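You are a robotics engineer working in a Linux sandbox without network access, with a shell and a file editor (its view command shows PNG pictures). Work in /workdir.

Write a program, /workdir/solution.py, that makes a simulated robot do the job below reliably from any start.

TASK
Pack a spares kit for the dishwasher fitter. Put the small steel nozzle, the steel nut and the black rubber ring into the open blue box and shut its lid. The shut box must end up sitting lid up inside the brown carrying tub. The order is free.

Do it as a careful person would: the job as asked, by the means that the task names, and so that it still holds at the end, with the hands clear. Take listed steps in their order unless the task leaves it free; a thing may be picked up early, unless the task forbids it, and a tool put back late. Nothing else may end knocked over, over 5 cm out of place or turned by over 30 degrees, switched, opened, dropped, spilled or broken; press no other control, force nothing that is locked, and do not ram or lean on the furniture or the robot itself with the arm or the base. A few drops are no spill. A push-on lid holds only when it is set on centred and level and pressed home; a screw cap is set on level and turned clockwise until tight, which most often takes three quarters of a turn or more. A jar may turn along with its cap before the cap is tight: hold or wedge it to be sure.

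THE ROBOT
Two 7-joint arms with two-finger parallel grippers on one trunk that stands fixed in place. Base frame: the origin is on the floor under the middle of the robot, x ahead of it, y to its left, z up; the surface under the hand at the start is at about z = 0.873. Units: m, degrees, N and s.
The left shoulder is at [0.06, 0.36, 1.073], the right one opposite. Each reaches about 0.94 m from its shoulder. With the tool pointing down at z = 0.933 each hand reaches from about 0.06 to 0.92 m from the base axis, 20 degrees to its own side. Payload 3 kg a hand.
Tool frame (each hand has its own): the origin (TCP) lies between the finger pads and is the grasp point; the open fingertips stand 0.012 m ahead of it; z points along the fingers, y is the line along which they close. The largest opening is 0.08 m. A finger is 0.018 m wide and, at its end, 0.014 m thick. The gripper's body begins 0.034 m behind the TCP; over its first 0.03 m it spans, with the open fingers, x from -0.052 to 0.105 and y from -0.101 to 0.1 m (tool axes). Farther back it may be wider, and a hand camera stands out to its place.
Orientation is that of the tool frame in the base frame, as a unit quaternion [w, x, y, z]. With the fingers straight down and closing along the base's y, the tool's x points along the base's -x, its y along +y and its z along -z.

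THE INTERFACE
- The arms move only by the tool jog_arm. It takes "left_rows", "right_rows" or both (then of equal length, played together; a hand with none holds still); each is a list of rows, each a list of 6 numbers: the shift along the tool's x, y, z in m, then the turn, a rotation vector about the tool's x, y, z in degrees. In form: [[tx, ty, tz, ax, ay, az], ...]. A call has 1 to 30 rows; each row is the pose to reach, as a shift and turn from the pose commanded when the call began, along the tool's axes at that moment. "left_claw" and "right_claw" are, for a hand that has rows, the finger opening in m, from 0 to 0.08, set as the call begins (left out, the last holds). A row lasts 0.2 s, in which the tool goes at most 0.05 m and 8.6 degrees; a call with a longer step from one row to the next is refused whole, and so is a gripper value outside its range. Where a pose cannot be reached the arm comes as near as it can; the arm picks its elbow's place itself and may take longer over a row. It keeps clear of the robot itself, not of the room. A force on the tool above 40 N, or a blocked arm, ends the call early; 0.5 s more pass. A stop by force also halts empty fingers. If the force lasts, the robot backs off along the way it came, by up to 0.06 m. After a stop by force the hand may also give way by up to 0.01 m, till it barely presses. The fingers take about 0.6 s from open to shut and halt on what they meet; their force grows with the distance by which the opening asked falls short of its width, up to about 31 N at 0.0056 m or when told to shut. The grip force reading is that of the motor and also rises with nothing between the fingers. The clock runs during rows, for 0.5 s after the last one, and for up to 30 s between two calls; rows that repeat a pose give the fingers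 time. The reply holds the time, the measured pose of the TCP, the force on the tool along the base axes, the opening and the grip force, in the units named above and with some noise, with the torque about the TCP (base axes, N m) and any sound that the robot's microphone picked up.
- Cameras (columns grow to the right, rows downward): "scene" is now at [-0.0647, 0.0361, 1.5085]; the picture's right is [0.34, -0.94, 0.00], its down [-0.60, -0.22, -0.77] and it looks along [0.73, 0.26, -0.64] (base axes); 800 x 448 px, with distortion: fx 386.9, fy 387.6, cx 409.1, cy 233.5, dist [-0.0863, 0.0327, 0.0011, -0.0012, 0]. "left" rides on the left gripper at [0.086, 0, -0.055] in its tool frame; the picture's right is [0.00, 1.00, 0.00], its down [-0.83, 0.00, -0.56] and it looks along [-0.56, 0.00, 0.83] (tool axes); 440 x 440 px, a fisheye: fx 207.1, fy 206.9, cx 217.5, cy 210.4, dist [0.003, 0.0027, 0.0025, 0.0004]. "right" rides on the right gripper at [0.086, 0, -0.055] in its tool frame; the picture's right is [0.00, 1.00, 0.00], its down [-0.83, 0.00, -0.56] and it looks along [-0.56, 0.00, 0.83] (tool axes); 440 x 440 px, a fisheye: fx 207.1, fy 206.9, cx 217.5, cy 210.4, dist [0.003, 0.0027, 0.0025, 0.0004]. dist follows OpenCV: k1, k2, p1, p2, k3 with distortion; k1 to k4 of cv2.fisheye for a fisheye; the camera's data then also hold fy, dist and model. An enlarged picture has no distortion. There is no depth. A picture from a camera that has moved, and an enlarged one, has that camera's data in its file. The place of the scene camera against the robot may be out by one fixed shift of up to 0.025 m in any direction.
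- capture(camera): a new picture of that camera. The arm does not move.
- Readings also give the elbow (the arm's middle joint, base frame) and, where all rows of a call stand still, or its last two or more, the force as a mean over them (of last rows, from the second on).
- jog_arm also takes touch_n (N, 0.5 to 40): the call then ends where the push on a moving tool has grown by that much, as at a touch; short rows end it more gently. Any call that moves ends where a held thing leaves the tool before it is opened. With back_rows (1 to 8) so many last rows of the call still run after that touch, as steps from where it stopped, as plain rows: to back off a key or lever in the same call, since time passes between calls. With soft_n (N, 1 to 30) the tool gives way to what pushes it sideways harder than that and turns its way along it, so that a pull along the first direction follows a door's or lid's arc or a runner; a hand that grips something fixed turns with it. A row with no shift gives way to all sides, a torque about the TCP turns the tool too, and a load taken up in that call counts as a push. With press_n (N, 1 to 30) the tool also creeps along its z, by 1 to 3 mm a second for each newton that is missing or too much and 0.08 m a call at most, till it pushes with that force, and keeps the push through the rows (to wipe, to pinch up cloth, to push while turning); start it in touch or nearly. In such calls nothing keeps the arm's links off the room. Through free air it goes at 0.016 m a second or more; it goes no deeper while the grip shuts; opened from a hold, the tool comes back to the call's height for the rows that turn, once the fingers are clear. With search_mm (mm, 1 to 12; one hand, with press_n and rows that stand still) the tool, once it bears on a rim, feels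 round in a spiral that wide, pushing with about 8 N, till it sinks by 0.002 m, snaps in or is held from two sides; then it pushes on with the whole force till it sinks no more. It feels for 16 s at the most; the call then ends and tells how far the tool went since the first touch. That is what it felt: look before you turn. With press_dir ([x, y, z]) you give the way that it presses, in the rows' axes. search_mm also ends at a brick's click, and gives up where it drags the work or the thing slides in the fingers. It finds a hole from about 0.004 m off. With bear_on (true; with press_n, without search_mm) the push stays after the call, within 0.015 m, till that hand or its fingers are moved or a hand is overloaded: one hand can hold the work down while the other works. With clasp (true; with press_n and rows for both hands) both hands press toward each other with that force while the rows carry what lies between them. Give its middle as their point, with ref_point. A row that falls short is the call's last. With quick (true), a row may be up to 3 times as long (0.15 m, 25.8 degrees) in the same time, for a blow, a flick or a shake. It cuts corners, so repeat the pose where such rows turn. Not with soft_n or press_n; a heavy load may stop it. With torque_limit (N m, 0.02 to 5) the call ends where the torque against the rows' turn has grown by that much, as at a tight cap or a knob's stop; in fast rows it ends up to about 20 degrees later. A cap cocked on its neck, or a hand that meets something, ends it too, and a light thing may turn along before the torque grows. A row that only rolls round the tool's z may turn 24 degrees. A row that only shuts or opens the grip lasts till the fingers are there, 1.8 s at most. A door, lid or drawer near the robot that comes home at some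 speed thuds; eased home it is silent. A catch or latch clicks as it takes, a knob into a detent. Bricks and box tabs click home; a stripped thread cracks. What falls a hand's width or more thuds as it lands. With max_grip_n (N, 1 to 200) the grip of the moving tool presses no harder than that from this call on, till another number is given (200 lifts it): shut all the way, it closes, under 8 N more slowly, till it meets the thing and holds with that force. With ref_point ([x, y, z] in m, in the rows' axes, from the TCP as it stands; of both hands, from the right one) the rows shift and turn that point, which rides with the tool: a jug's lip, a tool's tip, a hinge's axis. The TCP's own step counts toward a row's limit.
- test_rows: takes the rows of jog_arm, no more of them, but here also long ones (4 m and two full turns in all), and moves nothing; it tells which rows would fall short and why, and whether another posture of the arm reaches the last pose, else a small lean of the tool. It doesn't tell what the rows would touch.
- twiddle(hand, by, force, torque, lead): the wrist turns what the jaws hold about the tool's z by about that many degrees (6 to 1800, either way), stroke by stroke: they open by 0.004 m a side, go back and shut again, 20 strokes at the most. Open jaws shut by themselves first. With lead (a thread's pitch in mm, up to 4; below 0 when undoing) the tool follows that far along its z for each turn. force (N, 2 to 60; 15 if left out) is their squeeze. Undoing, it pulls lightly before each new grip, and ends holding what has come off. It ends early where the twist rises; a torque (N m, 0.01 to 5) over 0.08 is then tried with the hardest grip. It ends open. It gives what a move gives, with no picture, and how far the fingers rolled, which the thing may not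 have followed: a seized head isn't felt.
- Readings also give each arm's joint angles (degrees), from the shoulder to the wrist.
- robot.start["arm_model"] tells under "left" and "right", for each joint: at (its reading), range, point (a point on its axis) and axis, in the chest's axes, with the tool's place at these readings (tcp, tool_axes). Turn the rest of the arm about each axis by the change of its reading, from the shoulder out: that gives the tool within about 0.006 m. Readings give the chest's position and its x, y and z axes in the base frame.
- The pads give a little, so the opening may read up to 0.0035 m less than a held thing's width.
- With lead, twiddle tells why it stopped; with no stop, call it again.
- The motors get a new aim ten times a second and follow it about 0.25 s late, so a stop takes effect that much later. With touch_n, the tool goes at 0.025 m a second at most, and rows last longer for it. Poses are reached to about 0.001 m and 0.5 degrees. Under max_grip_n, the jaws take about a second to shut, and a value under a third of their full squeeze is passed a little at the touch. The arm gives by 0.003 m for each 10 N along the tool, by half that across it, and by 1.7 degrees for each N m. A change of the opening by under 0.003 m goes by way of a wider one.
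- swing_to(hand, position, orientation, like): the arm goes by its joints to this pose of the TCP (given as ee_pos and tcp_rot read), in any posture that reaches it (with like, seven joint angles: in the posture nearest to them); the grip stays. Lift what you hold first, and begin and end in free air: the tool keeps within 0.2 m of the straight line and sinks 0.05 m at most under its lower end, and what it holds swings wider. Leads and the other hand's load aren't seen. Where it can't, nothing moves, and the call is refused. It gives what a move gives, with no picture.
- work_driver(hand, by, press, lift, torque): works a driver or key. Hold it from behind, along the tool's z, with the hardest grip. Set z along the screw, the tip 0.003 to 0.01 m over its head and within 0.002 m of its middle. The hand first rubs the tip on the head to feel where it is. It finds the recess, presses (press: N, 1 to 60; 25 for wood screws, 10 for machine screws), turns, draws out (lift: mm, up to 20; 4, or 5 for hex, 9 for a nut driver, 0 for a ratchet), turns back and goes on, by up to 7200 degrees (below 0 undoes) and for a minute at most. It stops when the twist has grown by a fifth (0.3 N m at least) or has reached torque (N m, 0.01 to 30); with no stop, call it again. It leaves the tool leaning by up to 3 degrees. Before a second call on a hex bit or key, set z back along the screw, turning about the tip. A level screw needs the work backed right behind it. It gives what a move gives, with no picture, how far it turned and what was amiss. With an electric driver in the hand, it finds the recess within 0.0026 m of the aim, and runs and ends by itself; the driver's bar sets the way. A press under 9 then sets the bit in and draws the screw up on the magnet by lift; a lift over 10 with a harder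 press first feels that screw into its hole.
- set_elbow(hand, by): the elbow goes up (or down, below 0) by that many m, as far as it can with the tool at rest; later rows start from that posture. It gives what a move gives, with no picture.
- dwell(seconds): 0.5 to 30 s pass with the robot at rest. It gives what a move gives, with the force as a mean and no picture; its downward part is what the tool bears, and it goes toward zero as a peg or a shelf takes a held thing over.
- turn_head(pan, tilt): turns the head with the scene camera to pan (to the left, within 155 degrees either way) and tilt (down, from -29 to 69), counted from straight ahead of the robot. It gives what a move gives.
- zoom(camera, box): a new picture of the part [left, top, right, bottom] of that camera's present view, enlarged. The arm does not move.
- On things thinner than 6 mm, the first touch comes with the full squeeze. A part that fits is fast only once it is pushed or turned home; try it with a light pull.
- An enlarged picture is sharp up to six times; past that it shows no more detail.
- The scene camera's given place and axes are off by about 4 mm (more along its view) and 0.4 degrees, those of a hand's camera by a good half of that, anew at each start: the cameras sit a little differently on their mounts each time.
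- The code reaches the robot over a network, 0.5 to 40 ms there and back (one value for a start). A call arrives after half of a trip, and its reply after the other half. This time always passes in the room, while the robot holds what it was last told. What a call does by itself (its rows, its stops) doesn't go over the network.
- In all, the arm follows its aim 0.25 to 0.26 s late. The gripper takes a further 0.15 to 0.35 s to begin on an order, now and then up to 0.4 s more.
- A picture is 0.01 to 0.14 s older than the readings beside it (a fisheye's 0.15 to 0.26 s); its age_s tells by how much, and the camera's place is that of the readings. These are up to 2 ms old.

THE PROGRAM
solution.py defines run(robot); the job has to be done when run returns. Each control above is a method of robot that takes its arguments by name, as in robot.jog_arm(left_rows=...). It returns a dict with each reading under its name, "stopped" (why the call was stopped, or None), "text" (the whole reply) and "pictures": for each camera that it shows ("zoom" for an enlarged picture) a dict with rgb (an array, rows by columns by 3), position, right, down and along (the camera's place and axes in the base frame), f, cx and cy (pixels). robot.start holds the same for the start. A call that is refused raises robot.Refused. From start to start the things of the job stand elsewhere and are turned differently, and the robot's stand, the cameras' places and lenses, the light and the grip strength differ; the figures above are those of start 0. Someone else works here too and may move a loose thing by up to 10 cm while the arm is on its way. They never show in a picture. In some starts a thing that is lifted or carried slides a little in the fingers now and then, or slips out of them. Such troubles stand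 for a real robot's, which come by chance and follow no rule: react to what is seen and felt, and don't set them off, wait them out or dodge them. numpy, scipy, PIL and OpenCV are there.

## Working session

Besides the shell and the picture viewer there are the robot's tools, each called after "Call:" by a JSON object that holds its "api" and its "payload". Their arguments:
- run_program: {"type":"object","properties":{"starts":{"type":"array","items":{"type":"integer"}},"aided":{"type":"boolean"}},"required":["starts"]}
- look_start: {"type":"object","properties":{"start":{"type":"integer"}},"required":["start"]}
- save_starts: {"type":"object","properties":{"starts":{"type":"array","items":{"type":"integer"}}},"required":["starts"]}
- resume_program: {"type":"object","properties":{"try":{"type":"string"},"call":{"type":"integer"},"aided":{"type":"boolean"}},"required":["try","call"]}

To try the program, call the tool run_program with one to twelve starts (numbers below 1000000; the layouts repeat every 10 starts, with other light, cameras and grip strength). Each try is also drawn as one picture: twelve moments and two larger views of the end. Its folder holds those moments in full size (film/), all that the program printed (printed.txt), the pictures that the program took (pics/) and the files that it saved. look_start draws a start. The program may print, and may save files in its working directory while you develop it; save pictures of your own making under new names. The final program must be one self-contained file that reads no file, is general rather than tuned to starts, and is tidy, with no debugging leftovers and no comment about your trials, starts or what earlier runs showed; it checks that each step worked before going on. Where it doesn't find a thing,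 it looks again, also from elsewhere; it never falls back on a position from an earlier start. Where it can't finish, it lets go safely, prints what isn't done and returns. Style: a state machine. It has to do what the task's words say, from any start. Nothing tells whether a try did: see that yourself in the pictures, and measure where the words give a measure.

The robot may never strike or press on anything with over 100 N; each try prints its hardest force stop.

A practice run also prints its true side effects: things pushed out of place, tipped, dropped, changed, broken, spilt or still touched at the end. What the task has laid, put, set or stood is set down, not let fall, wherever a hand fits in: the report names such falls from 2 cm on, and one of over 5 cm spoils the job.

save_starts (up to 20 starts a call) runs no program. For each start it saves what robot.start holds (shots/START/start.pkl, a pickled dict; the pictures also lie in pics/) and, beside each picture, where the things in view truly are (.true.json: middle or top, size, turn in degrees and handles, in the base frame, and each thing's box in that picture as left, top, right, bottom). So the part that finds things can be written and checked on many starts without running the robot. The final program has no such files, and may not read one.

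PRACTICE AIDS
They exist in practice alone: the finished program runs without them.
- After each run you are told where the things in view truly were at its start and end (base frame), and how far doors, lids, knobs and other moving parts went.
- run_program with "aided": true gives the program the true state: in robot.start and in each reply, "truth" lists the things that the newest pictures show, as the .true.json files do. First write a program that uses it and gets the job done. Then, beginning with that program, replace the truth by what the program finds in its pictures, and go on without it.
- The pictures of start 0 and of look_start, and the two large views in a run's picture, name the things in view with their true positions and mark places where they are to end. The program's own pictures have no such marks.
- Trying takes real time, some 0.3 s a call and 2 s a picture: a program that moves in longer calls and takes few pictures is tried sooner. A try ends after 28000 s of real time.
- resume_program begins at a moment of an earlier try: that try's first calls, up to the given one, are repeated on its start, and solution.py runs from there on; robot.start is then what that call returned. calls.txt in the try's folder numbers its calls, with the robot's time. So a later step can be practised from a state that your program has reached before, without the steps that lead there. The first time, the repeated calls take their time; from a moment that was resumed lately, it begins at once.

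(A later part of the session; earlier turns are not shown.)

```bash
cd /workdir/dev; cat p1_model.py p2_plan.py
```

```text
"""Pack a nozzle, a nut and a rubber ring into the blue box, stand it in the brown tub and shut it.

The shut box is wider than the jaws open, so the box travels open, held by one wall, and its lid
is shut in the tub. The file holds, in this order: a model of the things and the arms, a planner on
that model, the finding of things in the hand cameras' pictures, the arms' moves, and the state
machine that does the job.

A pose of a hand is [x, y, z, yaw, roll, pitch] (m, degrees); all angles zero is fingers down,
closing along the base's y. A stance of the box or the tub is [x, y, z of its foot, yaw], with the
long side along its own x and the box's hinge toward its own +y.
"""
from contextlib import suppress
from dataclasses import dataclass, field, replace
from itertools import islice, product

import cv2
import numpy as np
from scipy import ndimage, optimize
from scipy.spatial.transform import Rotation

# ---------------------------------------------------------------------------------------------
# The things and the arms
# ---------------------------------------------------------------------------------------------

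COUNTER_Z = 0.873
LIP_HEIGHT, LIP_WIDTH, LIP_TO_RAIL = 0.014, 0.036, 0.463  # the raised edges, front and back
HOUSING_Y = 0.66  # the dishwasher's housing stands beyond this, at the counter's left end
TUB_RIM, TUB_HEIGHT, TUB_FLOOR = (0.25, 0.17, 0.04), 0.13, 0.005  # rim: half sides, corner radius
TUB_FLANGE, TUB_TAPER = 0.018, 0.17
BOX_RIM, BOX_HEIGHT, BOX_FLOOR = (0.105, 0.069, 0.025), 0.043, 0.004
BOX_WALL, BOX_TAPER = 0.003, 0.14
HINGE_Y, HINGE_Z = 0.071, 0.044
LID_LENGTH, LID_DEPTH, LID_OPEN = 0.14, 0.023, 105.0
LID_ANGLES = (LID_OPEN, 85.0, 75.0, 65.0, 0.0)  # near the upright the hinge's friction holds the lid
RIB, RIB_LENGTH = np.array([0, -0.0725, 0.05]), 0.07  # along the front of the shut lid
SHUT_HEIGHT = 0.075  # of the latched box, where the fingers meet its lid
PARTS = ("ring", "nut", "nozzle")
SIZES = {"ring": (0.026, 0.009), "nut": (0.015, 0.017), "nozzle": (0.012, 0.024),
         "foot": (0.022, 0.043)}  # radius and height; the levelling foot is not in the kit
FALLEN_SIZE = (0.017, 0.028)  # of the nut or the nozzle, however it lies

SIDE, OTHER = {"left": 1, "right": -1}, {"left": "right", "right": "left"}
SHOULDER = {"left": np.array([0.06, 0.36, 1.073]), "right": np.array([0.06, -0.36, 1.073])}
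UPPER_ARM, FOREARM, FOREARM_KINK = 0.3266, 0.3928, np.radians(12.1)
WRIST_OFFSET, TOOL_LENGTH, FINGERTIP = 0.088, 0.207, 0.012
WRIST_REACH = (0.235, 0.711)  # nearer a joint's limit the arm swings its elbow out of the model
LAST_JOINT_RANGE = (-178.0, 88.0)
UP = np.array([0.0, 0.0, 1.0])
FINGERS_DOWN = np.diag([-1.0, 1.0, -1.0])
CAMERA_PLACE, CAMERA_AXIS = np.array([0.086, 0, -0.055]), np.array([-0.56, 0, 0.83])  # tool frame

# Spheres [x, y, z, radius] in the tool frame. The radii include a safety margin.
FINGER_SPHERES = np.array([[-0.003, 0.007, 0.005, 0.011], [0.003, 0.007, 0.005, 0.011],
                           [0, 0.008, -0.005, 0.012], [0, 0.016, -0.017, 0.013],
                           [0, 0.018, -0.028, 0.013]])
HAND_SPHERES = np.array(
    [[0, y, -0.058, 0.028] for y in np.linspace(-0.08, 0.08, 9)]
    + [[x, y, -0.046, 0.016] for x in (-0.01, 0.01) for y in (-0.091, 0.091)]
    + [[0, y, -0.087, 0.037] for y in np.linspace(-0.074, 0.074, 6)]
    + [[-0.038, y, z, 0.025] for y in (-0.015, 0.015) for z in (-0.068, -0.095)]
    + [[0.094, 0, -0.067, 0.03], [0.06, 0, -0.09, 0.02], [0, 0, -0.13, 0.056], [0, 0, -0.2, 0.06],
       [0, -0.068, -0.128, 0.04], [0, 0.068, -0.12, 0.036]])


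def unit(v):
    return v / (np.linalg.norm(v, axis=-1, keepdims=True) + 1e-12)


def dot(a, b):
    return np.sum(a * b, axis=-1, keepdims=True)


def wrap(degrees):
    return (degrees + 180.0) % 360.0 - 180.0


def tool_axes(poses):
    """The tool's x, y and z axes as the columns of a matrix, for one pose or many."""
    return Rotation.from_euler("ZXY", poses[..., 3:], degrees=True).as_matrix() @ FINGERS_DOWN


def backed_off(poses, distance):
    """The poses drawn back along the fingers."""
    moved = np.array(poses, float)
    moved[..., :3] -= distance * tool_axes(moved)[..., 2]
    return moved


def raised(poses, height):
    return poses + np.array([0, 0, height, 0, 0, 0])


def bearing(hand, points):
    """The direction from the shoulder to the points, seen from above."""
    offset = points[..., :3] - SHOULDER[hand]
    return np.degrees(np.arctan2(offset[..., 1], offset[..., 0]))


def to_world(stance, points):
    cos, sin = np.cos(np.radians(stance[..., 3])), np.sin(np.radians(stance[..., 3]))
    x, y, z = np.moveaxis(np.asarray(points, float), -1, 0)
    return np.stack([stance[..., 0] + cos * x - sin * y, stance[..., 1] + sin * x + cos * y,
                     stance[..., 2] + z], axis=-1)


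def to_local(stance, points):
    cos, sin = np.cos(np.radians(stance[..., 3])), np.sin(np.radians(stance[..., 3]))
    x, y, z = np.moveaxis(points - stance[..., :3], -1, 0)
    return np.stack([cos * x + sin * y, cos * y - sin * x, z], axis=-1)


def pose_at(stance, local_pose):
    """A hand's pose in the base frame, from its pose against the box."""
    angles = local_pose[..., 3:] + stance[..., 3:] * [1, 0, 0]
    return np.concatenate([to_world(stance, local_pose[..., :3]), angles], axis=-1)


def pose_against(stance, pose):
    """A hand's pose against the box, from its pose in the base frame."""
    angles = pose[..., 3:] - stance[..., 3:] * [1, 0, 0]
    return np.concatenate([to_local(stance, pose[..., :3]), angles], axis=-1)


def stance_under(poses, local_pose):
    """The stance of the box that hands in these poses hold with the given grip."""
    yaw = poses[..., 3:4] - local_pose[..., 3:4]
    offset = to_world(np.concatenate([0 * poses[..., :3], yaw], axis=-1), local_pose[..., :3])
    return np.concatenate([poses[..., :3] - offset, yaw], axis=-1)


def outline(rim, inset, z, spacing):
    """Evenly spaced points round a rounded rectangle, at the height z."""
    half_x, half_y, radius = rim
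    angle = np.radians([90 * corner + a for corner in range(4) for a in range(0, 91, 15)])
    centre = np.repeat([[1, 1], [-1, 1], [-1, -1], [1, -1]], 7, axis=0) * [half_x - radius,
                                                                           half_y - radius]
    path = centre + (radius - inset) * np.column_stack([np.cos(angle), np.sin(angle)])
    path = np.vstack([path, path[0]])
    run = np.r_[0, np.cumsum(np.linalg.norm(np.diff(path, axis=0), axis=1))]
    at = np.linspace(0, run[-1], int(run[-1] / spacing), endpoint=False)
    return np.column_stack([np.interp(at, run, path[:, 0]), np.interp(at, run, path[:, 1]),
                            np.full(len(at), z)])


def swung(points, angle):
    """Points of the shut lid, in the box's frame, swung open about the hinge."""
    cos, sin = np.cos(np.radians(angle)), np.sin(np.radians(angle))
    x, y, z = np.moveaxis(np.asarray(points, float) - [0, HINGE_Y, HINGE_Z], -1, 0)
    return np.stack([x, HINGE_Y + cos * y + sin * z, HINGE_Z - sin * y + cos * z], axis=-1)


def box_points(lid, spacing):
    """Points along the foot, the rim and the lid's two edges, in the box's frame."""
    body = [outline(BOX_RIM, BOX_TAPER * BOX_HEIGHT, 0, spacing),
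            outline(BOX_RIM, 0, BOX_HEIGHT, spacing)]
    cover = [outline(BOX_RIM, 0, HINGE_Z, spacing),
             outline(BOX_RIM, 0.004, HINGE_Z + LID_DEPTH, spacing)]
    return np.vstack(body), swung(np.vstack(cover), lid)


def rim_distance(rim, points):
    """How far the points lie outside a rounded rectangle, seen from above."""
    half_x, half_y, radius = rim
    return corner_distance(np.abs(points[..., 0]) - half_x + radius,
                           np.abs(points[..., 1]) - half_y + radius) - radius


def corner_distance(a, b):
    """Signed distance from the region where both a and b are below zero."""
    return np.hypot(np.maximum(a, 0), np.maximum(b, 0)) + np.minimum(np.maximum(a, b), 0)


def box_distance(points, lid):
    """Distance from the box's walls and lid, for points in the box's frame."""
    above = points[..., 2] - BOX_HEIGHT
    out = rim_distance(BOX_RIM, points) - BOX_TAPER * np.minimum(above, 0)
    walls = corner_distance(np.maximum(out, -BOX_WALL - out), above)
    shut = swung(points, -lid)
    off_plane = np.abs(shut[..., 2] - HINGE_Z - LID_DEPTH / 2) - LID_DEPTH / 2
    return np.minimum(walls, corner_distance(rim_distance(BOX_RIM, shut) - 0.003, off_plane))


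def inside_tub(tub, points):
    """Whether the points lie over the tub's floor."""
    return rim_distance(TUB_RIM, to_local(tub, points[..., :3])) < -TUB_FLANGE - TUB_TAPER * TUB_HEIGHT


def tub_distance(points):
    """Distance from the tub's walls, for points in the tub's frame."""
    above = points[..., 2] - TUB_HEIGHT
    out = rim_distance(TUB_RIM, points)
    return corner_distance(np.maximum(out, TUB_TAPER * np.minimum(above, 0) - TUB_FLANGE - out),
                           above)


@dataclass(eq=False)
class Thing:
    """A small thing: its kind, the middle of its underside and its size."""
    kind: str
    place: np.ndarray
    radius: float
    height: float
    upright: bool = True

    def distance(self, points):
        offset = points - self.place
        return corner_distance(np.hypot(offset[..., 0], offset[..., 1]) - self.radius,
                               offset[..., 2] - self.height)


@dataclass
class Scene:
    """What is known of the counter. The places of packed things are in the box's frame."""
    lip_x: float
    tub: np.ndarray
    box: np.ndarray
    lid: float = LID_OPEN
    loose: list = field(default_factory=list)
    packed: list = field(default_factory=list)
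    slack: float = 0.0  # how much of the safety margins a plan may use up
    failures: tuple = ()  # the poses that a hand had aimed for when something went wrong

    @property
    def parts(self):
        """The parts that are still to be packed."""
        return [thing for thing in self.loose if thing.kind in PARTS]

    def lacks(self, kinds):
        """Those of the kinds whose place isn't known."""
        return set(kinds) - {thing.kind for thing in self.loose + self.packed}

    def without(self, kind):
        return replace(self, loose=[thing for thing in self.loose if thing.kind != kind],
                       packed=[thing for thing in self.packed if thing.kind != kind])

    def with_loose(self, thing):
        rest = self.without(thing.kind)
        return replace(rest, loose=rest.loose + [thing])

    def with_packed(self, thing):
        rest = self.without(thing.kind)
        place = to_local(self.box, thing.place) * [1, 1, 0] + BOX_FLOOR * UP
        return replace(rest, packed=rest.packed + [replace(thing, place=place)])

    def with_box_reversed(self):
        """The scene with the box turned half round; shut, it looks the same either way."""
        return replace(self, box=np.r_[self.box[:3], wrap(self.box[3] + 180)])

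    def in_tub(self, points):
        return inside_tub(self.tub, points)

    def in_box(self, points):
        return rim_distance(BOX_RIM, to_local(self.box, points[..., :3])) < -BOX_WALL

    def level(self, point):
        """The height of the surface under a point."""
        if self.in_box(point):
            return self.box[2] + BOX_FLOOR
        return COUNTER_Z + TUB_FLOOR * self.in_tub(point)

    def distance(self, points):
        """Distance from the tub, the counter's raised edges, the housing and the loose things."""
        off_counter = np.minimum(points[..., 0] - self.lip_x,
                                 self.lip_x + LIP_TO_RAIL - points[..., 0])
        edges = corner_distance(off_counter, points[..., 2] - COUNTER_Z - LIP_HEIGHT)
        return np.min([tub_distance(to_local(self.tub, points)), edges, HOUSING_Y - points[..., 1],
                       *(thing.distance(points) for thing in self.loose)], axis=0)

    def in_sight(self, eye, points, margin):
        """Whether the lines from the eye to the points pass the box and the tub by the margin."""
        rays = (eye - points) / (eye - points)[:, 2:]
        line = points + np.arange(0.01, 0.2, 1.4 * margin)[:, None, None] * rays
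        gaps = np.minimum(tub_distance(to_local(self.tub, line)),
                          box_distance(to_local(self.box, line), self.lid))
        return gaps.min(axis=0) > margin


def arm_posture(hand, poses):
    """The elbow-up posture for each pose: whether it is easy to reach, the wrist, the forearm's
    direction and the axis of the wrist's bend."""
    axes = tool_axes(poses)
    along = axes[:, :, 2]
    head = poses[:, :3] - TOOL_LENGTH * along
    forearm = unit(head - SHOULDER[hand])
    for _ in range(4):
        outward = unit(forearm - dot(forearm, along) * along)
        wrist = head - WRIST_OFFSET * outward
        reach = np.linalg.norm(wrist - SHOULDER[hand], axis=1, keepdims=True)
        line = (wrist - SHOULDER[hand]) / reach
        cosine = (FOREARM ** 2 + reach ** 2 - UPPER_ARM ** 2) / (2 * FOREARM * reach)
        dip = np.arccos(np.clip(cosine, -1, 1)) + FOREARM_KINK
        forearm = line * np.cos(dip) - unit(UP - dot(UP, line) * line) * np.sin(dip)
    twist = np.degrees(np.arctan2(-dot(outward, axes[:, :, 1]), -dot(outward, axes[:, :, 0])))[:, 0]
    turned = poses[:, 3] - bearing(hand, poses)
    last_joint = SIDE[hand] * (turned + wrap(twist - turned))
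    easy = ((WRIST_REACH[0] < reach[:, 0]) & (reach[:, 0] < WRIST_REACH[1])
            & (LAST_JOINT_RANGE[0] < last_joint) & (last_joint < LAST_JOINT_RANGE[1])
            & (dot(forearm, along)[:, 0] < np.cos(np.radians(18))) & (dot(outward, line)[:, 0] > 0))
    return easy, wrist, forearm, SIDE[hand] * np.cross(along, outward)


def arm_spheres(hand, poses, opening):
    """Spheres that cover the fingers (first), the hand and the wrist: centres and radii."""
    finger = FINGER_SPHERES + [0, opening / 2, 0, 0]
    rigid = np.vstack([finger, finger * [1, -1, 1, 1], HAND_SPHERES])
    centres = poses[:, None, :3] + rigid[:, :3] @ tool_axes(poses).transpose(0, 2, 1)
    _, wrist, forearm, inward = arm_posture(hand, poses)
    links = [wrist, wrist + 0.04 * inward, wrist + 0.08 * inward,
             wrist + 0.08 * inward - 0.08 * forearm, wrist + 0.05 * inward - 0.16 * forearm,
             wrist - 0.22 * forearm]
    return (np.concatenate([centres, np.stack(links, axis=1)], axis=1),
            np.r_[rigid[:, 3], 0.063, 0.063, 0.063, 0.055, 0.065, 0.075])


# ---------------------------------------------------------------------------------------------
# Planning
# ---------------------------------------------------------------------------------------------

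STANDOFF = 0.06  # a hand stops this far from its goal, looks, and goes on by touch
FREE_Z = COUNTER_Z + 0.225  # above this height the fingers pass over everything
TRAVEL_HEIGHTS = COUNTER_Z + np.array([0.08, 0.11, 0.15, 0.19, 0.225, 0.26])
REST = {hand: np.array([0.29, 0.52 * side, 1.27, 0, 0, 0]) for hand, side in SIDE.items()}
< truncated lines 323-467 >
...ot None


def with_whole_turns(poses):
    """The poses, each also with its yaw a whole turn more and less: the wrist may allow only one."""
    poses = poses.copy()
    poses[:, 3] = wrap(poses[:, 3])
    return np.concatenate([poses + [0, 0, 0, turn, 0, 0] for turn in (0, 360, -360)])


def awkwardness(scene, hand, poses, gaps):
    """A cost for small gaps, a leaning hand, a twisted wrist, a stretched arm and for being like
    a pose that has failed."""
    twist = SIDE[hand] * (poses[:, 3] - bearing(hand, poses)) + 30
    reach = np.linalg.norm(arm_posture(hand, poses)[1] - SHOULDER[hand], axis=1)
    repeats = sum(np.linalg.norm((backed_off(poses, STANDOFF) - failure) / np.repeat([0.03, 30], 3), axis=1) < 1
                  for failure in scene.failures)
    return (200 * np.maximum(0.01 - gaps, 0) + np.abs(poses[:, 5]) / 25 + (twist / 180) ** 2
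            + 20 * np.maximum(reach - 0.68, 0) + repeats)


def best_of(scene, hand, poses, load, count, extra=0.0):
    """The cheapest of the poses that can be approached, as pairs of cost and pose."""
    gaps = approach_clearance(scene, hand, poses, load)
    free = gaps > 0
    if not free.any():
        return []
    costs = awkwardness(scene, hand, poses[free], gaps[free]) + np.resize(extra, len(gaps))[free]
    return [(costs[i], poses[free][i]) for i in np.argsort(costs)[:count]]


def part_opening(part):
    return 2 * part.radius + JAW_SLACK


def pinch_height(pitch):
    """How high the TCP stands when the fingertips are just clear of a surface."""
    pitch = np.radians(np.abs(pitch))
    return FINGERTIP * np.cos(pitch) + 0.009 * np.sin(pitch) + 0.0015


def part_grips(scene, hand, part):
    """For each lean of the hand, the best poses in which to pinch a loose part, a little off its
    middle if it lies against something. Steep leans are a last resort."""
    grips = []
    for pitch in PITCHES + (STEEP_PITCHES if scene.slack > 0 else ()):
        spots = np.array([[x, 0, pinch_height(pitch), 0, 0, pitch] for x in (0, 0.005, -0.005)])
        poses = np.vstack([pose_at(np.r_[part.place, yaw], spots) for yaw in range(-240, 241, 15)])
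        grips += best_of(scene.without(part.kind), hand, poses, Load(part_opening(part)), 8,
                         600 * np.abs(spots[:, 0]))
    return grips


def part_drops(scene, hand, part):
    """For each lean of the hand, the best poses in which to set a part down in the box. The ends
    are filled first, which leaves room for the fingers with the last part."""
    spots = np.array([[x, y, BOX_FLOOR, yaw + flip, 0, 0]
                      for x in np.linspace(-0.06, 0.06, 13) for y in (-0.034, -0.022, -0.01, 0.004, 0.018)
                      for yaw in (-50, -25, 0, 25, 50) for flip in (90, 270)])
    misfit = 25 * (0.06 - np.abs(spots[:, 0])) + 20 * np.abs(spots[:, 1] + 0.01)
    drops = []
    for pitch in PITCHES:
        poses = with_whole_turns(pose_at(scene.box, spots + [0, 0, pinch_height(pitch), 0, 0, pitch]))
        drops += best_of(scene.without(part.kind), hand, poses, Load(2 * part.radius, part), 10, misfit)
    return drops


def plan_packing(scene, part):
    """The best way for either hand to put the part into the box where it stands, or None.
    Where it can, the hand leans the same at both ends, so that the part stays level."""
    options = []
    load = Load(2 * part.radius, part)
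    for hand in SIDE:
        grips = part_grips(scene, hand, part)
        drops = part_drops(scene, hand, part) if grips else []
        options += [Transfer(hand, take, leave, load, a + b + np.abs(take - leave)[3:] @ [0.005, 0, 0.15])
                    for (a, take), (b, leave) in product(grips, drops) if abs(take[5] - leave[5]) <= 36]
    return first_workable(scene.without(part.kind), scene, sorted(options, key=lambda t: t.cost))


def plan_all_packing(scene):
    """The first of a row of moves that pack all parts into the box where it stands, or None.
    The widest part goes first where it can, while the box has most room."""
    for part in sorted(scene.parts, key=lambda part: -part.radius):
        move = plan_packing(scene, part)
        if move is None:
            return None
        after = scene.with_packed(replace(part, place=move.leave[:3]))
        if not after.parts or plan_all_packing(after):
            return move
    return None


def plan_any_packing(scene):
    return next(filter(None, (plan_packing(scene, part) for part in scene.parts)), None)


def first_workable(scene, scene_before, options):
    """The first transfer whose ways there, across and away are all free."""
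    blocked = set()
    for move in islice((m for m in options if not {m.take.tobytes(), m.leave.tobytes()} & blocked), 12):
        empty = Load(move.load.opening)
        grip = move.load.box_grip
        after = scene if grip is None else replace(scene, box=stance_under(move.leave, grip))
        if not can_come_to(scene_before, move.hand, move.take, empty):
            blocked.add(move.take.tobytes())
        elif not can_come_to(after, move.hand, move.leave, empty):
            blocked.add(move.leave.tobytes())
        elif route(scene, move.hand, backed_off(move.take, STANDOFF),
                   backed_off(move.leave, STANDOFF), move.load):
            return move
    return None


def wall_grips():
    """Grips on the front and side walls in the box's frame, rolled to lie flat on the sloping
    wall so that the box hangs level, each with a cost for the twist that it puts on the pads."""
    inset = BOX_WALL / 2 + BOX_TAPER * WALL_DEPTH
    spots = [(x, inset - BOX_RIM[1], 0, 14 * abs(x)) for x in np.linspace(-0.069, 0.069, 7)]
    spots += [(side * (BOX_RIM[0] - inset), y, 90 * side, 0.3 + 14 * (0.025 - y))
              for side in (1, -1) for y in (0.025, 0.005, -0.015, -0.034)]
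    grips = [([x, y, BOX_HEIGHT - WALL_DEPTH, yaw + flip, -WALL_ROLL if flip else WALL_ROLL, pitch], cost)
             for (x, y, yaw, cost), flip, pitch in product(spots, (0, 180), PITCHES)]
    return np.array([grip for grip, _ in grips]), np.array([cost for _, cost in grips])


def box_grips(scene, hand):
    """The best grips on the box where it stands: cost, the hand's pose and its pose against the box."""
    grips, costs = wall_grips()
    poses = with_whole_turns(pose_at(scene.box, grips))
    return [(cost, pose, pose_against(scene.box, pose))
            for cost, pose in best_of(scene, hand, poses, Load(WALL_OPENING), 40, costs)]


def box_drops(scene, hand, grip, stances, costs):
    """The best poses in which a hand with this grip sets the box down in one of the stances."""
    poses = with_whole_turns(pose_at(stances, np.tile(grip, (len(stances), 1))))
    return best_of(scene, hand, poses, Load(WALL_OPENING, box_grip=grip), 60, costs)


def tub_stances(scene):
    """Stances for the box on the tub's floor, with a cost for lying off its middle."""
    spots = np.array(list(product(np.arange(-0.12, 0.121, 0.02), (0, -0.02, 0.02, -0.04, 0.04),
                                  (0, 90, 180, 270))))
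    places = to_world(scene.tub, np.column_stack([spots[:, :2], np.full(len(spots), TUB_FLOOR)]))
    stances = np.column_stack([places, scene.tub[3] + spots[:, 2]])
    free = box_clearance(scene, stances) > 0
    return stances[free], 4 * np.linalg.norm(spots[free, :2], axis=1)


def counter_stances(scene):
    """Free stances for the box on the counter, cheapest near the middle with the lid to the back."""
    stances = np.array([[x, y, COUNTER_Z, yaw] for x in scene.lip_x + np.arange(0.1, 0.39, 0.04)
                        for y in np.arange(-0.44, 0.2, 0.04) for yaw in range(-180, 180, 30)])
    stances = stances[~scene.in_tub(stances)]
    stances = stances[box_clearance(scene, stances) > 0.005]
    return stances, (6 * np.linalg.norm(stances[:, :2] - [0.58, -0.05], axis=1)
                     + np.abs(wrap(stances[:, 3] + 90)) / 120)


def plan_box_move(scene, stances, costs, suits, tries):
    """The best way to carry the box to one of the stances after which the scene suits, or None."""
    options = {}
    for hand in SIDE:
        for a, take, grip in box_grips(scene, hand):
            for b, leave in box_drops(scene, hand, grip, stances, costs):
                x, y, _, yaw = stance_under(leave, grip)
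                options.setdefault((round(x, 3), round(y, 3), round(yaw) % 360), []).append(
                    Transfer(hand, take, leave, Load(WALL_OPENING, box_grip=grip),
                             a + b + abs(take[3] - leave[3]) / 200))
    groups = [sorted(group, key=lambda t: t.cost) for group in options.values()]
    unsuited = []
    for group in sorted(groups, key=lambda group: group[0].cost):
        stance = stance_under(group[0].leave, group[0].load.box_grip)
        if any(np.linalg.norm(stance[:2] - other[:2]) < 0.03 and abs(wrap(stance[3] - other[3])) < 5
               for other in unsuited):
            continue
        move = first_workable(scene, scene, group)
        if move and suits(replace(scene, box=stance)):
            return move
        unsuited.append(stance)
        if len(unsuited) == tries:
            break
    return None


def plan_box_into_tub(scene, tries=10):
    """A way to carry the box into the tub so that the rest of the job can be done there."""
    def suits(after):
        return ((not after.parts or plan_all_packing(after))
                and plan_lid_push(after) and plan_lid_press(after))

    return plan_box_move(scene, *tub_stances(scene), suits, tries)


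def plan_next_move(scene):
    """The next transfer of a part or of the box. The box is rather packed on the counter than in
    the tub, where a part that slips may roll out of reach."""
    def shift_until(suits):
        return plan_box_move(scene, *counter_stances(scene), suits, 20)

    def packs_with_ease(after):
        return plan_all_packing(replace(after, slack=after.slack - PLACING_ERROR))

    if not scene.parts:
        return plan_box_into_tub(scene) or shift_until(lambda after: plan_box_into_tub(after, 3))
    return (plan_all_packing(scene) or shift_until(packs_with_ease) or plan_box_into_tub(scene)
            or plan_any_packing(scene) or shift_until(plan_any_packing))


def plan_lid_swing(scene, arcs, extra, load):
    """A hand and the best of these ways round the hinge, which are given in the box's frame, or
    None. The hand touches the lid from the second pose on, so only the first has to clear it."""
    ways = with_whole_turns(pose_at(scene.box, arcs.reshape(-1, 6))).reshape(-1, *arcs.shape[1:])
    options = []
    for hand in SIDE:
        gaps = approach_clearance(scene, hand, ways[:, 0], load)
        for poses in ways.swapaxes(0, 1)[3::2]:
            free = gaps > 0
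            gaps[free] = np.minimum(gaps[free], clearance(replace(scene, lid=0), hand, poses[free], load))
        costs = awkwardness(scene, hand, ways[:, 0], gaps) + np.resize(extra, len(gaps))
        options += [(costs[i], hand, ways[i]) for i in np.flatnonzero(gaps > 0)]
    for _, hand, way in sorted(options, key=lambda option: option[0])[:8]:
        if can_come_to(scene, hand, way[0], load):
            return hand, way
    return None


def plan_lid_push(scene, shutting=True):
    """A hand and its way for pushing the lid over from behind, or wide open from the front, with
    shut fingers, or None. The push ends past the angle from which the lid sinks by its own weight."""
    side, lead, end = (LID_DEPTH + 0.014, 9, 52) if shutting else (-0.014, -9, 97)
    arcs = np.array([[[*swung([x, HINGE_Y - LID_LENGTH + 0.016, HINGE_Z + side], angle), yaw, 0, pitch]
                      for angle in np.linspace(scene.lid + lead, end, 8)]
                     for x, yaw, pitch in product((0, 0.05, -0.05), range(0, 360, 30), PITCHES)])
    return plan_lid_swing(scene, arcs, 5 * np.abs(arcs[:, 0, 0]), Load(0))


def plan_lid_lift(scene):
    """A hand and its way for opening a lid that has fallen shut, or None. The way begins in front
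    of the rib; the corners of the fingertips pinch the rib's ends and take it round the hinge."""
    if scene.distance(to_world(scene.box, box_points(LID_OPEN, 0.02)[1])).min() < 0:
        return None
    path = [RIB - [0, 0.02, 0]] + [swung(RIB, angle) for angle in np.linspace(0, LID_OPEN - 4, 9)]
    arcs = []
    for side, lean in product((1, -1), (0, 12, 24)):
        pose = np.array([0, 0, 0, 90 * side, 0, -lean * side])
        corner = tool_axes(pose) @ [-0.006 * side, 0, 0.01]
        arcs.append([np.r_[point - corner, pose[3:]] for point in path])
    return plan_lid_swing(scene, np.array(arcs), 0.0, Load(WIDEST_OPENING))


def plan_lid_press(scene):
    """A hand and the pose in which its shut fingers stand just over the shut lid's catch, or None."""
    shut = replace(scene, lid=0)
    spots = np.array([[0, y, SHUT_HEIGHT + pinch_height(pitch), yaw, 0, pitch]
                      for y in (-0.045, -0.03) for yaw in range(0, 360, 30)
                      for pitch in (0, 12, -12)])
    poses = with_whole_turns(pose_at(scene.box, spots))
    best = [(cost, hand, pose) for hand in SIDE for cost, pose in best_of(shut, hand, poses, Load(0), 4)]
    for _, hand, pose in sorted(best, key=lambda option: option[0]):
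        if can_come_to(shut, hand, pose, Load(0)):
            return hand, pose
    return None


def plan_viewpoint(scene, spots, weights, hand_in_use):
    """The hand and the pose from which its camera looks down on most of the spots, and which of
    them it shows; None if no pose shows any."""
    best, most = None, 0.0
    for hand, side in SIDE.items():
        poses = np.array([[x, side * y, z, side * yaw, 0, 0] for x, y, z, yaw in product(
            np.arange(0.44, 0.81, 0.06), np.arange(-0.2, 0.5, 0.095), (1.24, 1.17), (0, -90))])
        for pose in poses[arm_posture(hand, poses)[0]]:
            eye = pose[:3] + tool_axes(pose) @ CAMERA_PLACE
            rays = unit(spots - eye)
            worth = weights * (-rays[:, 2]) ** 3 * (1.0 if hand == hand_in_use else 0.8)
            shown = ((-rays[:, 2] > np.cos(np.radians(35)))
                     & (rays @ tool_axes(pose) @ CAMERA_AXIS > np.cos(np.radians(48))))
            if worth @ shown > most:
                shown[shown] = scene.in_sight(eye, spots[shown], 0.012)
                if worth @ shown > most:
                    best, most = (hand, pose, shown), worth @ shown
    return best


def plan_tiles(spots, weights, half):
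    """Squares that cover the spots, the worthiest first: the middle of each, and the spots in it.
    Stray spots are left for another viewpoint."""
    near = np.abs(spots[:, None] - spots).max(axis=2) < half
    left = np.ones(len(spots), bool)
    tiles = []
    while left.any():
        inside = near[np.argmax(near @ (weights * left))] & left
        if tiles and inside.sum() < 12:
            break
        tiles.append(((spots[inside].min(axis=0) + spots[inside].max(axis=0)) / 2, inside))
        left &= ~inside
    return tiles
```

```bash
cd /workdir/dev; sed -n 1,160p p2_plan.py
```

```text
# ---------------------------------------------------------------------------------------------
# Planning
# ---------------------------------------------------------------------------------------------

STANDOFF = 0.06  # a hand stops this far from its goal, looks, and goes on by touch
FREE_Z = COUNTER_Z + 0.225  # above this height the fingers pass over everything
TRAVEL_HEIGHTS = COUNTER_Z + np.array([0.08, 0.11, 0.15, 0.19, 0.225, 0.26])
REST = {hand: np.array([0.29, 0.52 * side, 1.27, 0, 0, 0]) for hand, side in SIDE.items()}
WALL_OPENING, WALL_DEPTH, WALL_ROLL = 0.03, 0.013, 8.5
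PLACING_ERROR = 0.003
JAW_SLACK, WIDEST_OPENING = 0.018, 0.08
PITCHES, STEEP_PITCHES = (0, 12, -12, 24, -24), (36, -36, 48, -48)


@dataclass
class Load:
    """What goes along with a hand: its opening, and a part or the box if it holds one."""
    opening: float
    part: Thing = None
    box_grip: np.ndarray = None

    @property
    def kind(self):
        return self.part.kind if self.part else "box"


@dataclass
class Transfer:
    """A planned move of a part or of the box: the hand's pose where it takes and where it leaves it."""
    hand: str
    take: np.ndarray
    leave: np.ndarray
    load: Load
    cost: float


def clearance(scene, hand, poses, load):
    """The gap between the arm with its load and all else, for each pose; -1 if out of reach."""
    gaps = np.full(len(poses), -1.0)
    easy = arm_posture(hand, poses)[0] if len(poses) else np.zeros(0, bool)
    if not easy.any():
        return gaps
    poses = poses[easy]
    centres, radii = arm_spheres(hand, poses, load.opening)
    fingers = 2 * len(FINGER_SPHERES)
    gap = np.min(centres[:, fingers:, 2] - radii[fingers:], axis=1) - COUNTER_Z - TUB_FLOOR
    if load.part:
        centres = np.concatenate([centres, poses[:, None, :3]], axis=1)
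        radii = np.r_[radii, load.part.radius + 0.003]
    box = scene.box if load.box_grip is None else stance_under(poses, load.box_grip)[:, None]
    local = to_local(box, centres)
    x, y, z = np.moveaxis(centres - REST[OTHER[hand]][:3], -1, 0)
    other_hand = corner_distance(np.hypot(x, y) - 0.12, -0.02 - z)
    nearest = np.min([scene.distance(centres), box_distance(local, scene.lid), other_hand,
                      *(thing.distance(local) for thing in scene.packed)], axis=0)
    gap = np.minimum(gap, np.min(nearest - radii, axis=1))
    if load.box_grip is not None:
        gap = np.minimum(gap, box_clearance(scene, box[:, 0]))
    gaps[easy] = gap + scene.slack
    return gaps


def box_clearance(scene, stances):
    """The gap between the box in each of these stances and all else."""
    hull = np.vstack(box_points(scene.lid, 0.02))
    gap = np.min(scene.distance(to_world(stances[:, None], hull)), axis=1)
    for thing in scene.loose:
        local = to_local(stances, thing.place + thing.height * UP)
        gap = np.minimum(gap, corner_distance(rim_distance(BOX_RIM, local) - thing.radius,
                                              -local[:, 2]))
    return gap - 0.01


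def approach_clearance(scene, hand, poses, load):
    """The least gap on the straight way from the standoff to each pose."""
    gaps = clearance(scene, hand, poses, load)
    for distance in (STANDOFF, STANDOFF / 2):
        free = gaps > 0
        if free.any():
            gaps[free] = np.minimum(gaps[free], clearance(scene, hand,
                                                          backed_off(poses[free], distance), load))
    return gaps


def in_steps(way, shift, turn):
    """The way cut into steps no longer than the shift and the turn, without its first pose."""
    steps = []
    for a, b in zip(way, way[1:]):
        size = max(np.linalg.norm(b[:3] - a[:3]) / shift, np.linalg.norm(b[3:] - a[3:]) / turn)
        steps.extend(np.linspace(a, b, int(np.ceil(size)) + 1)[1:])
    return np.array(steps or [way[-1]])


def is_free(scene, hand, way, load, least=0.0):
    return clearance(scene, hand, in_steps(way, 0.012, 5.0), load).min() > least


def climb(scene, hand, pose, height, load, least):
    """A pose at the height that the hand gets to on a free straight line, or None."""
    if pose[2] >= height:
        return pose
    homeward = unit((SHOULDER[hand] - pose[:3]) * [1, 1, 0])
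    for direction in (UP, -tool_axes(pose)[:, 2], UP + 0.5 * homeward, UP + 1.2 * homeward):
        top = pose + np.r_[direction * (height - pose[2]) / direction[2], 0, 0, 0]
        if is_free(scene, hand, [pose, top], load, least):
            return top
    return None


def way_out(scene, hand, pose, load):
    """The nearest free pose on a level line along which it gets no tighter; the pose itself if
    it is free or there is none."""
    angles = np.radians(range(0, 360, 30))
    lines = pose + np.arange(0, 0.08, 0.007)[:, None, None] * np.pad(
        np.column_stack([np.cos(angles), np.sin(angles)]), ((0, 0), (0, 4)))
    gaps = clearance(scene, hand, lines.reshape(-1, 6), load).reshape(-1, len(angles))
    free = (gaps > 0.004) & (np.minimum.accumulate(gaps) > gaps[0] - 0.002)
    return lines[free][0] if free.any() else pose


def route(scene, hand, start, goal, load):
    """A free way up, across and down from the start to the goal, or None. A load goes as low
    as it can, so that it hasn't far to fall; an empty hand goes over everything."""
    if min(start[2], goal[2]) >= FREE_Z:
        return [start, goal]
    ends = clearance(scene, hand, np.array([start, goal]), load)
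    if ends[1] <= 0:
        return None
    out = way_out(scene, hand, start, load) if ends[0] <= 0 else start
    least = min(0.006, 0.8 * ends[1], max(clearance(scene, hand, out[None], load)[0] - 0.002, -0.006))
    loaded = load.part is not None or load.box_grip is not None
    heights = TRAVEL_HEIGHTS if loaded else sorted(TRAVEL_HEIGHTS, key=lambda z: abs(z - FREE_Z))
    across = np.r_[np.cross(UP, unit((goal - start)[:3] * [1, 1, 0])), 0, 0, 0]
    for height in heights:
        first = climb(scene, hand, out, height, load, least)
        last = climb(scene, hand, goal, height, load, least)
        if first is None or last is None:
            continue
        for detour in (0, 0.07, -0.07, 0.14, -0.14):
            way = [first, (first + last) / 2 + detour * across, last]
            if is_free(scene, hand, way, load, least):
                return [start, out, *way, goal]
    return None


def route_with_leeway(scene, *journey):
    """A route that may use a little more of the margins than the plan did, as neither the hand
    nor the things are ever just where they were planned to be."""
    return route(scene, *journey) or route(replace(scene, slack=scene.slack + PLACING_ERROR), *journey)


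def can_come_to(scene, hand, pose, load):
    return route(scene, hand, REST[hand], backed_off(pose, STANDOFF), load) is not None


def with_whole_turns(poses):
    """The poses, each also with its yaw a whole turn more and less: the wrist may allow only one."""
    poses = poses.copy()
    poses[:, 3] = wrap(poses[:, 3])
    return np.concatenate([poses + [0, 0, 0, turn, 0, 0] for turn in (0, 360, -360)])
```

```bash
cd /workdir/dev; cat p3_see.py
```

```text
# ---------------------------------------------------------------------------------------------
# Seeing
# ---------------------------------------------------------------------------------------------

FIELD_OF_VIEW = np.radians(57)  # from a hand camera's axis
BODY_EDGE = np.radians(66)  # from the fingers' direction; beyond it the gripper's body is in the way
WORST_MISFIT = 0.17
GRAIN, PATCH_MARGIN = 0.0008, 0.035
LEAST_LUMP = 0.22

# The circles that an upright thing shows: radius, height, and a weight that is above zero where
# the circle is darker inside than outside.
CIRCLES = {
    "ring": [(0.0135, 0.002, -1), (0.024, 0.002, 1)],
    "nut": [(0.015, 0.007, -2), (0.008, 0.015, -1), (0.019, 0.006, 0.5)],
    "nozzle": [(0.002, 0.024, 1), (0.007, 0.0225, -1), (0.0105, 0.0055, -1), (0.014, 0.005, 0.5)],
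    "foot": [(0.022, 0.004, 1), (0.016, 0.018, 1), (0.0085, 0.019, -1), (0.0045, 0.042, -0.5)]}


def ramp(values, low, high):
    return np.clip((values - low) / (high - low), 0, 1)


class View:
    """A picture of a hand camera, with the colours taken against the gripper's white body."""

    def __init__(self, picture, pose, opening, white=None):
        self.picture, self.eye = picture, np.array(picture["position"])
        self.axes = np.array([picture["right"], picture["down"], picture["along"]]).T
        self.lens = picture["dist"] if picture.get("model") == "fisheye" else None
        self.focal = np.array([picture["f"], picture.get("fy", picture["f"])])
        self.centre = np.array([picture["cx"], picture["cy"]]) - 0.5
        rgb = picture["rgb"].astype(np.float32)
        self.shape = rgb.shape[:2]
        rays = self.rays(np.moveaxis(np.indices(self.shape)[::-1], 0, -1))
        x, _, z = np.moveaxis(rays @ tool_axes(pose), -1, 0)
        lean, off_axis = np.arctan2(-x, z), np.arccos(np.clip(rays @ self.axes[:, 2], -1, 1))
        if white is None:
            white = np.median(rgb[(lean > BODY_EDGE + 0.2) & (off_axis < FIELD_OF_VIEW)], axis=0)
        self.white = white
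        self.usable = (off_axis < FIELD_OF_VIEW) & (lean < BODY_EDGE)
        for side in (1, -1):
            finger = np.array(list(product((-0.011, 0.011), (-0.002, 0.017), (0.013, -0.01)))
                              + list(product((-0.013, 0.013), (0.004, 0.03), (-0.02, -0.036))))
            finger = (finger + [0, opening / 2, 0]) * [1, side, 1]
            self.usable &= self.silhouette([pose[:3] + finger @ tool_axes(pose).T]) == 0
        self.grey = (rgb / white).mean(axis=2).astype(np.float32)
        red, green, blue = np.moveaxis(np.log(cv2.GaussianBlur(rgb, (0, 0), 0.8) / white + 0.02), -1, 0)
        self.blue = (ramp(blue - red, 0.15, 0.45) * self.usable).astype(np.float32)
        self.brown = (ramp(red - green, 0.13, 0.21) * self.usable).astype(np.float32)

    def bent(self, angle):
        """How the fisheye stretches an angle from its axis."""
        return 1 + sum(k * np.minimum(angle, 1.2) ** (2 * n + 2) for n, k in enumerate(self.lens))

    def pixels(self, points):
        local = (points - self.eye) @ self.axes
        flat, depth = local[..., :2], local[..., 2:]
        if self.lens is None:
            return self.centre + self.focal * flat / np.maximum(depth, 1e-3)
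        angle = np.arctan2(np.linalg.norm(flat, axis=-1, keepdims=True), depth)
        return self.centre + self.focal * unit(flat) * angle * self.bent(angle)

    def rays(self, pixels):
        flat = (pixels - self.centre) / self.focal
        radius = np.linalg.norm(flat, axis=-1, keepdims=True)
        angle = np.arctan(radius) if self.lens is None else radius / self.bent(radius)
        return np.concatenate([unit(flat) * np.sin(angle), np.cos(angle)], axis=-1) @ self.axes.T

    def place(self, pixels, z):
        """Where the pixels' rays meet the level z."""
        rays = self.rays(pixels)
        return self.eye + rays * (z - self.eye[2]) / np.minimum(rays[..., 2:], -1e-3)

    def silhouette(self, solids, onto=None):
        """A mask of the pixels that convex solids cover, each given by points of its hull."""
        mask = np.zeros(self.shape, np.uint8) if onto is None else onto
        for points in solids:
            rays = unit(points - self.eye)
            middle = unit(rays.mean(axis=0))
            across = unit(np.cross(middle, self.axes[:, 0]))
            flat = rays @ np.array([across, np.cross(middle, across)]).T / (1 + rays @ middle)[:, None]
            flat /= np.maximum(1 - dot(flat, flat), 0.01)
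            hull = points[cv2.convexHull(flat.astype(np.float32), returnPoints=False)[:, 0]]
            edge = np.linspace(hull, np.roll(hull, -1, axis=0), 6, endpoint=False, axis=1)
            corners = np.clip(self.pixels(edge.reshape(-1, 3)), -2000, 2000)
            cv2.fillPoly(mask, [np.round(16 * corners).astype(np.int32)], 1, shift=4)
        return mask


def misfit(evidence, solids, mirrored):
    """The pixels that the solids get wrong, as a share of those that they should cover. The
    steel counter mirrors what stands on it, so the colour may also show in the mirror image."""
    mirror = [points * [1, 1, -1] + 2 * COUNTER_Z * UP for points in solids] if mirrored else []
    wrong = total = 0.0
    for view, coloured, plain, amount in evidence:
        mask = view.silhouette(solids)
        wrong += cv2.mean(plain, mask)[0] * cv2.countNonZero(mask)
        view.silhouette(mirror, onto=mask)
        wrong += amount - cv2.mean(coloured, mask)[0] * cv2.countNonZero(mask)
        total += amount
    return wrong / (total + 1)


def descend(cost, guess, steps, tries):
    """The least cost near the guess, and where it is."""
    guess, steps = np.array(guess, float), np.array(steps, float)
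    found = optimize.minimize(lambda x: cost(guess + x * steps), 0 * guess, method="Nelder-Mead",
                              options={"initial_simplex": np.eye(len(guess) + 1, len(guess), -1),
                                       "maxfev": tries, "xatol": 0.01, "fatol": 1e-4})
    return found.fun, guess + found.x * steps


def fit_stance(evidence, shape, guesses, mirrored):
    """The least misfit of a shape near any of the guessed stances, and its stance there."""
    def stance(free):
        return np.insert(free, 2, guesses[0][2])

    def cost(free):
        return misfit(evidence, [to_world(stance(free), solid) for solid in shape], mirrored)

    rough = [descend(cost, np.delete(guess, 2), [0.04, 0.04, 15], 50) for guess in guesses]
    least, best = descend(cost, min(rough, key=lambda fit: fit[0])[1], [0.008, 0.008, 3], 100)
    return least, stance(best)


def middle_of(views, colours, z):
    """Roughly where the coloured thing is, or None if the pictures hardly show the colour."""
    places = np.vstack([view.place(np.argwhere(colour > 0.9)[:, ::-1], z)
                        for view, colour in zip(views, colours)])
    return np.median(places, axis=0) if len(places) > 500 else None


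def find_tub(views, guess=None):
    """The tub's stance, near the guess or anywhere; None if the pictures don't show it."""
    middle = middle_of(views, [view.brown for view in views], COUNTER_Z + TUB_HEIGHT / 2)
    if middle is None:
        return None
    evidence = [(view, view.brown, (view.usable - view.brown) * (1 - view.blue), view.brown.sum())
                for view in views]
    foot = outline(TUB_RIM, TUB_FLANGE + TUB_TAPER * TUB_HEIGHT, 0, 0.03)
    shape = [np.vstack([foot, outline(TUB_RIM, 0, TUB_HEIGHT, 0.02)])]
    anywhere = [[*middle[:2], COUNTER_Z, yaw] for yaw in range(0, 180, 45)]
    cost, stance = fit_stance(evidence, shape, anywhere if guess is None else [guess], True)
    DEBUG("tub", cost, stance)
    return stance if cost < WORST_MISFIT else None


def find_box(views, tub, guess=None, lids=LID_ANGLES):
    """The box's stance, near the guess or anywhere, and which of these angles its lid has;
    None if the pictures don't show it."""
    middle = middle_of(views, [view.blue for view in views], COUNTER_Z + BOX_HEIGHT)
    if middle is None:
        return None
    in_tub = inside_tub(tub, middle if guess is None else guess)
    mouth = [to_world(tub, outline(TUB_RIM, TUB_FLANGE, TUB_HEIGHT, 0.02))]
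    evidence = []
    for view in views:
        hidden = view.brown * (1 - view.silhouette(mouth)) if in_tub else view.brown
        evidence.append((view, view.blue, (view.usable - view.blue) * (1 - hidden), view.blue.sum()))
    anywhere = [[*middle[:2], COUNTER_Z + TUB_FLOOR * in_tub, yaw] for yaw in range(0, 360, 45)]
    fits = []
    for lid in lids:
        guesses = [fits[-1][1]] if fits and lid else anywhere if guess is None else [guess]
        fits.append((*fit_stance(evidence, box_points(lid, 0.012), guesses, not in_tub), lid))
    DEBUG("box", *[x for f in fits for x in f])
    cost, stance, lid = min(fits, key=lambda fit: fit[0])
    return (stance, lid) if cost < WORST_MISFIT else None


def find_lip(views):
    """The x of the inner edge of the counter's front lip. It is found together with the lip's
    bright front edge and the dark line of the rail at the back."""
    xs = np.arange(0.2, 1.1, 0.002)
    slopes = []
    for view in views:
        grid = np.meshgrid(xs, view.eye[1] + np.arange(-0.15, 0.15, 0.004),
                           [COUNTER_Z + LIP_HEIGHT], indexing="ij")
        pixels = view.pixels(np.concatenate(grid, axis=-1)).astype(np.float32)
        grey = cv2.remap(view.grey, pixels, None, cv2.INTER_LINEAR)
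        bare = cv2.remap(view.usable - view.blue - view.brown, pixels, None, cv2.INTER_LINEAR) > 0.5
        slopes.append(np.ma.array(np.gradient(np.log(grey + 0.03), axis=0), mask=~bare))
    slope = np.clip(np.ma.median(np.ma.hstack(slopes), axis=1).filled(0), -0.2, 0.2)
    edges = {-LIP_WIDTH: 1, 0: -1, LIP_TO_RAIL - 0.008: -1, LIP_TO_RAIL + 0.008: 1}
    return xs[np.argmax(sum(sign * np.interp(xs + at, xs, slope) for at, sign in edges.items()))]


def blurred(image, spread):
    return cv2.GaussianBlur(image, (0, 0), spread / GRAIN)


class Patch:
    """A level square round a point, as a view shows it, redrawn as if seen from straight above."""

    def __init__(self, view, middle, half):
        steps = np.arange(-half - PATCH_MARGIN, half + PATCH_MARGIN, GRAIN)
        offsets = np.concatenate(np.meshgrid(steps, steps, [0.0], indexing="ij"), axis=-1)
        self.points = middle + offsets
        self.eye = (view.eye - self.points[0, 0]) / GRAIN
        self.pixels = view.pixels(self.points).astype(np.float32)
        self.usable = ((np.abs(offsets).max(axis=2) < half + 0.01)
                       & (self.redrawn(view.usable.astype(np.float32)) > 0.5))
        grey = self.redrawn(cv2.GaussianBlur(view.grey, (0, 0), 0.9), cv2.BORDER_REPLICATE)
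        self.light = np.log(grey + 0.03)
        self.coloured = self.redrawn(view.blue + view.brown)
        slopes = np.array(np.gradient(blurred(self.light, 0.00056)))
        self.edges = slopes / (np.hypot(*slopes) + 0.024)

    def redrawn(self, image, border=cv2.BORDER_CONSTANT):
        return cv2.remap(image, self.pixels, None, cv2.INTER_LINEAR, borderMode=border)

    def swell(self, height):
        """How much larger a thing at this height looks than one on the level."""
        return self.eye[2] / (self.eye[2] - height / GRAIN)

    def at_height(self, image, height):
        """The image redrawn so that what is at this height lies over its own place."""
        swell = self.swell(height)
        warp = np.column_stack([swell * np.eye(2), (1 - swell) * self.eye[1::-1]])
        return cv2.warpAffine(image, warp, image.shape, flags=cv2.INTER_LINEAR | cv2.WARP_INVERSE_MAP)

    def circle(self, radius, height):
        """For each place, how well the edges follow a circle over it: 1 if it is darker inside all
        round, -1 if it is brighter."""
        radius = radius * self.swell(height) / GRAIN
        offsets = np.indices((2 * int(radius) + 7,) * 2) - int(radius) - 3
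        distance = np.hypot(*offsets) + 1e-9
        band = np.exp(-0.65 * (distance - radius) ** 2)
        return self.at_height(sum(cv2.filter2D(edges, -1, band / band.sum() * offset / distance)
                                  for edges, offset in zip(self.edges, offsets)), height)

    def lumps(self):
        """For each place, how much brighter it is than the darkest bit of its surroundings on
        every side, unless it is blue or brown: bare steel shows so, however it lies."""
        light, reach = blurred(self.light, 0.0015), int(0.02 / GRAIN)
        sides = []
        for angle in np.radians(range(0, 360, 30)):
            ends = reach + np.outer((0.01, 0.019), (np.cos(angle), np.sin(angle))) / GRAIN
            spoke = np.zeros((2 * reach + 1,) * 2, np.uint8)
            sides.append(cv2.erode(light, cv2.line(spoke, *np.round(ends).astype(int).tolist(), 1)))
        return (blurred(self.light, 0.005) - np.max(sides, axis=0)) * (1 - blurred(self.coloured, 0.003))

    def middle_of_lump(self, place):
        for _ in range(4):
            distance = np.linalg.norm(self.points - place, axis=2)
            outside = np.median(self.light[(0.016 < distance) & (distance < 0.02)])
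            weights = ramp(self.light - outside, 0.05, 0.22) * (distance < 0.016) + 1e-3 * (distance < 0.002)
            place = np.tensordot(weights, self.points, 2) / weights.sum()
        return place

    def peaks(self, scores, least):
        """The scores and places of the best spots."""
        found = (scores == ndimage.maximum_filter(scores, 25)) & (scores > least) & self.usable
        return zip(scores[found], self.points[found])


def sight_upright(view, scene, middle, half, least):
    """All that looks like an upright small thing in a square, as pairs of score and thing."""
    patch = Patch(view, middle, half)
    sightings = []
    for kind, circles in CIRCLES.items():
        scores = sum(weight * patch.circle(radius, height) for radius, height, weight in circles)
        for score, place in patch.peaks(scores / np.abs(circles)[:, 2].sum(), least):
            place = view.place(view.pixels(place), scene.level(place))
            sightings.append((score, Thing(kind, place, *SIZES[kind])))
    return sightings


def sight_fallen(view, scene, middle, half):
    """All that may be a fallen nut or nozzle in a square, with scores below any upright thing's."""
    patch = Patch(view, middle, half)
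    sightings = []
    for score, place in patch.peaks(patch.lumps(), LEAST_LUMP):
        lift = FALLEN_SIZE[1] / 2
        place = view.place(view.pixels(patch.middle_of_lump(place)), scene.level(place) + lift) - lift * UP
        sightings += [(min(score / 2, 0.4), Thing(kind, place, *FALLEN_SIZE, upright=False))
                      for kind in ("nut", "nozzle")]
    return sightings


def likeliest(sightings):
    """The best sighting of each kind, where no better one takes up its place."""
    things = []
    for score, thing in sorted(sightings, key=lambda sighting: -sighting[0]):
        if all(thing.kind != other.kind and np.linalg.norm(thing.place - other.place)
               > 0.7 * (thing.radius + other.radius) for other in things):
            things.append(thing)
    return things
```

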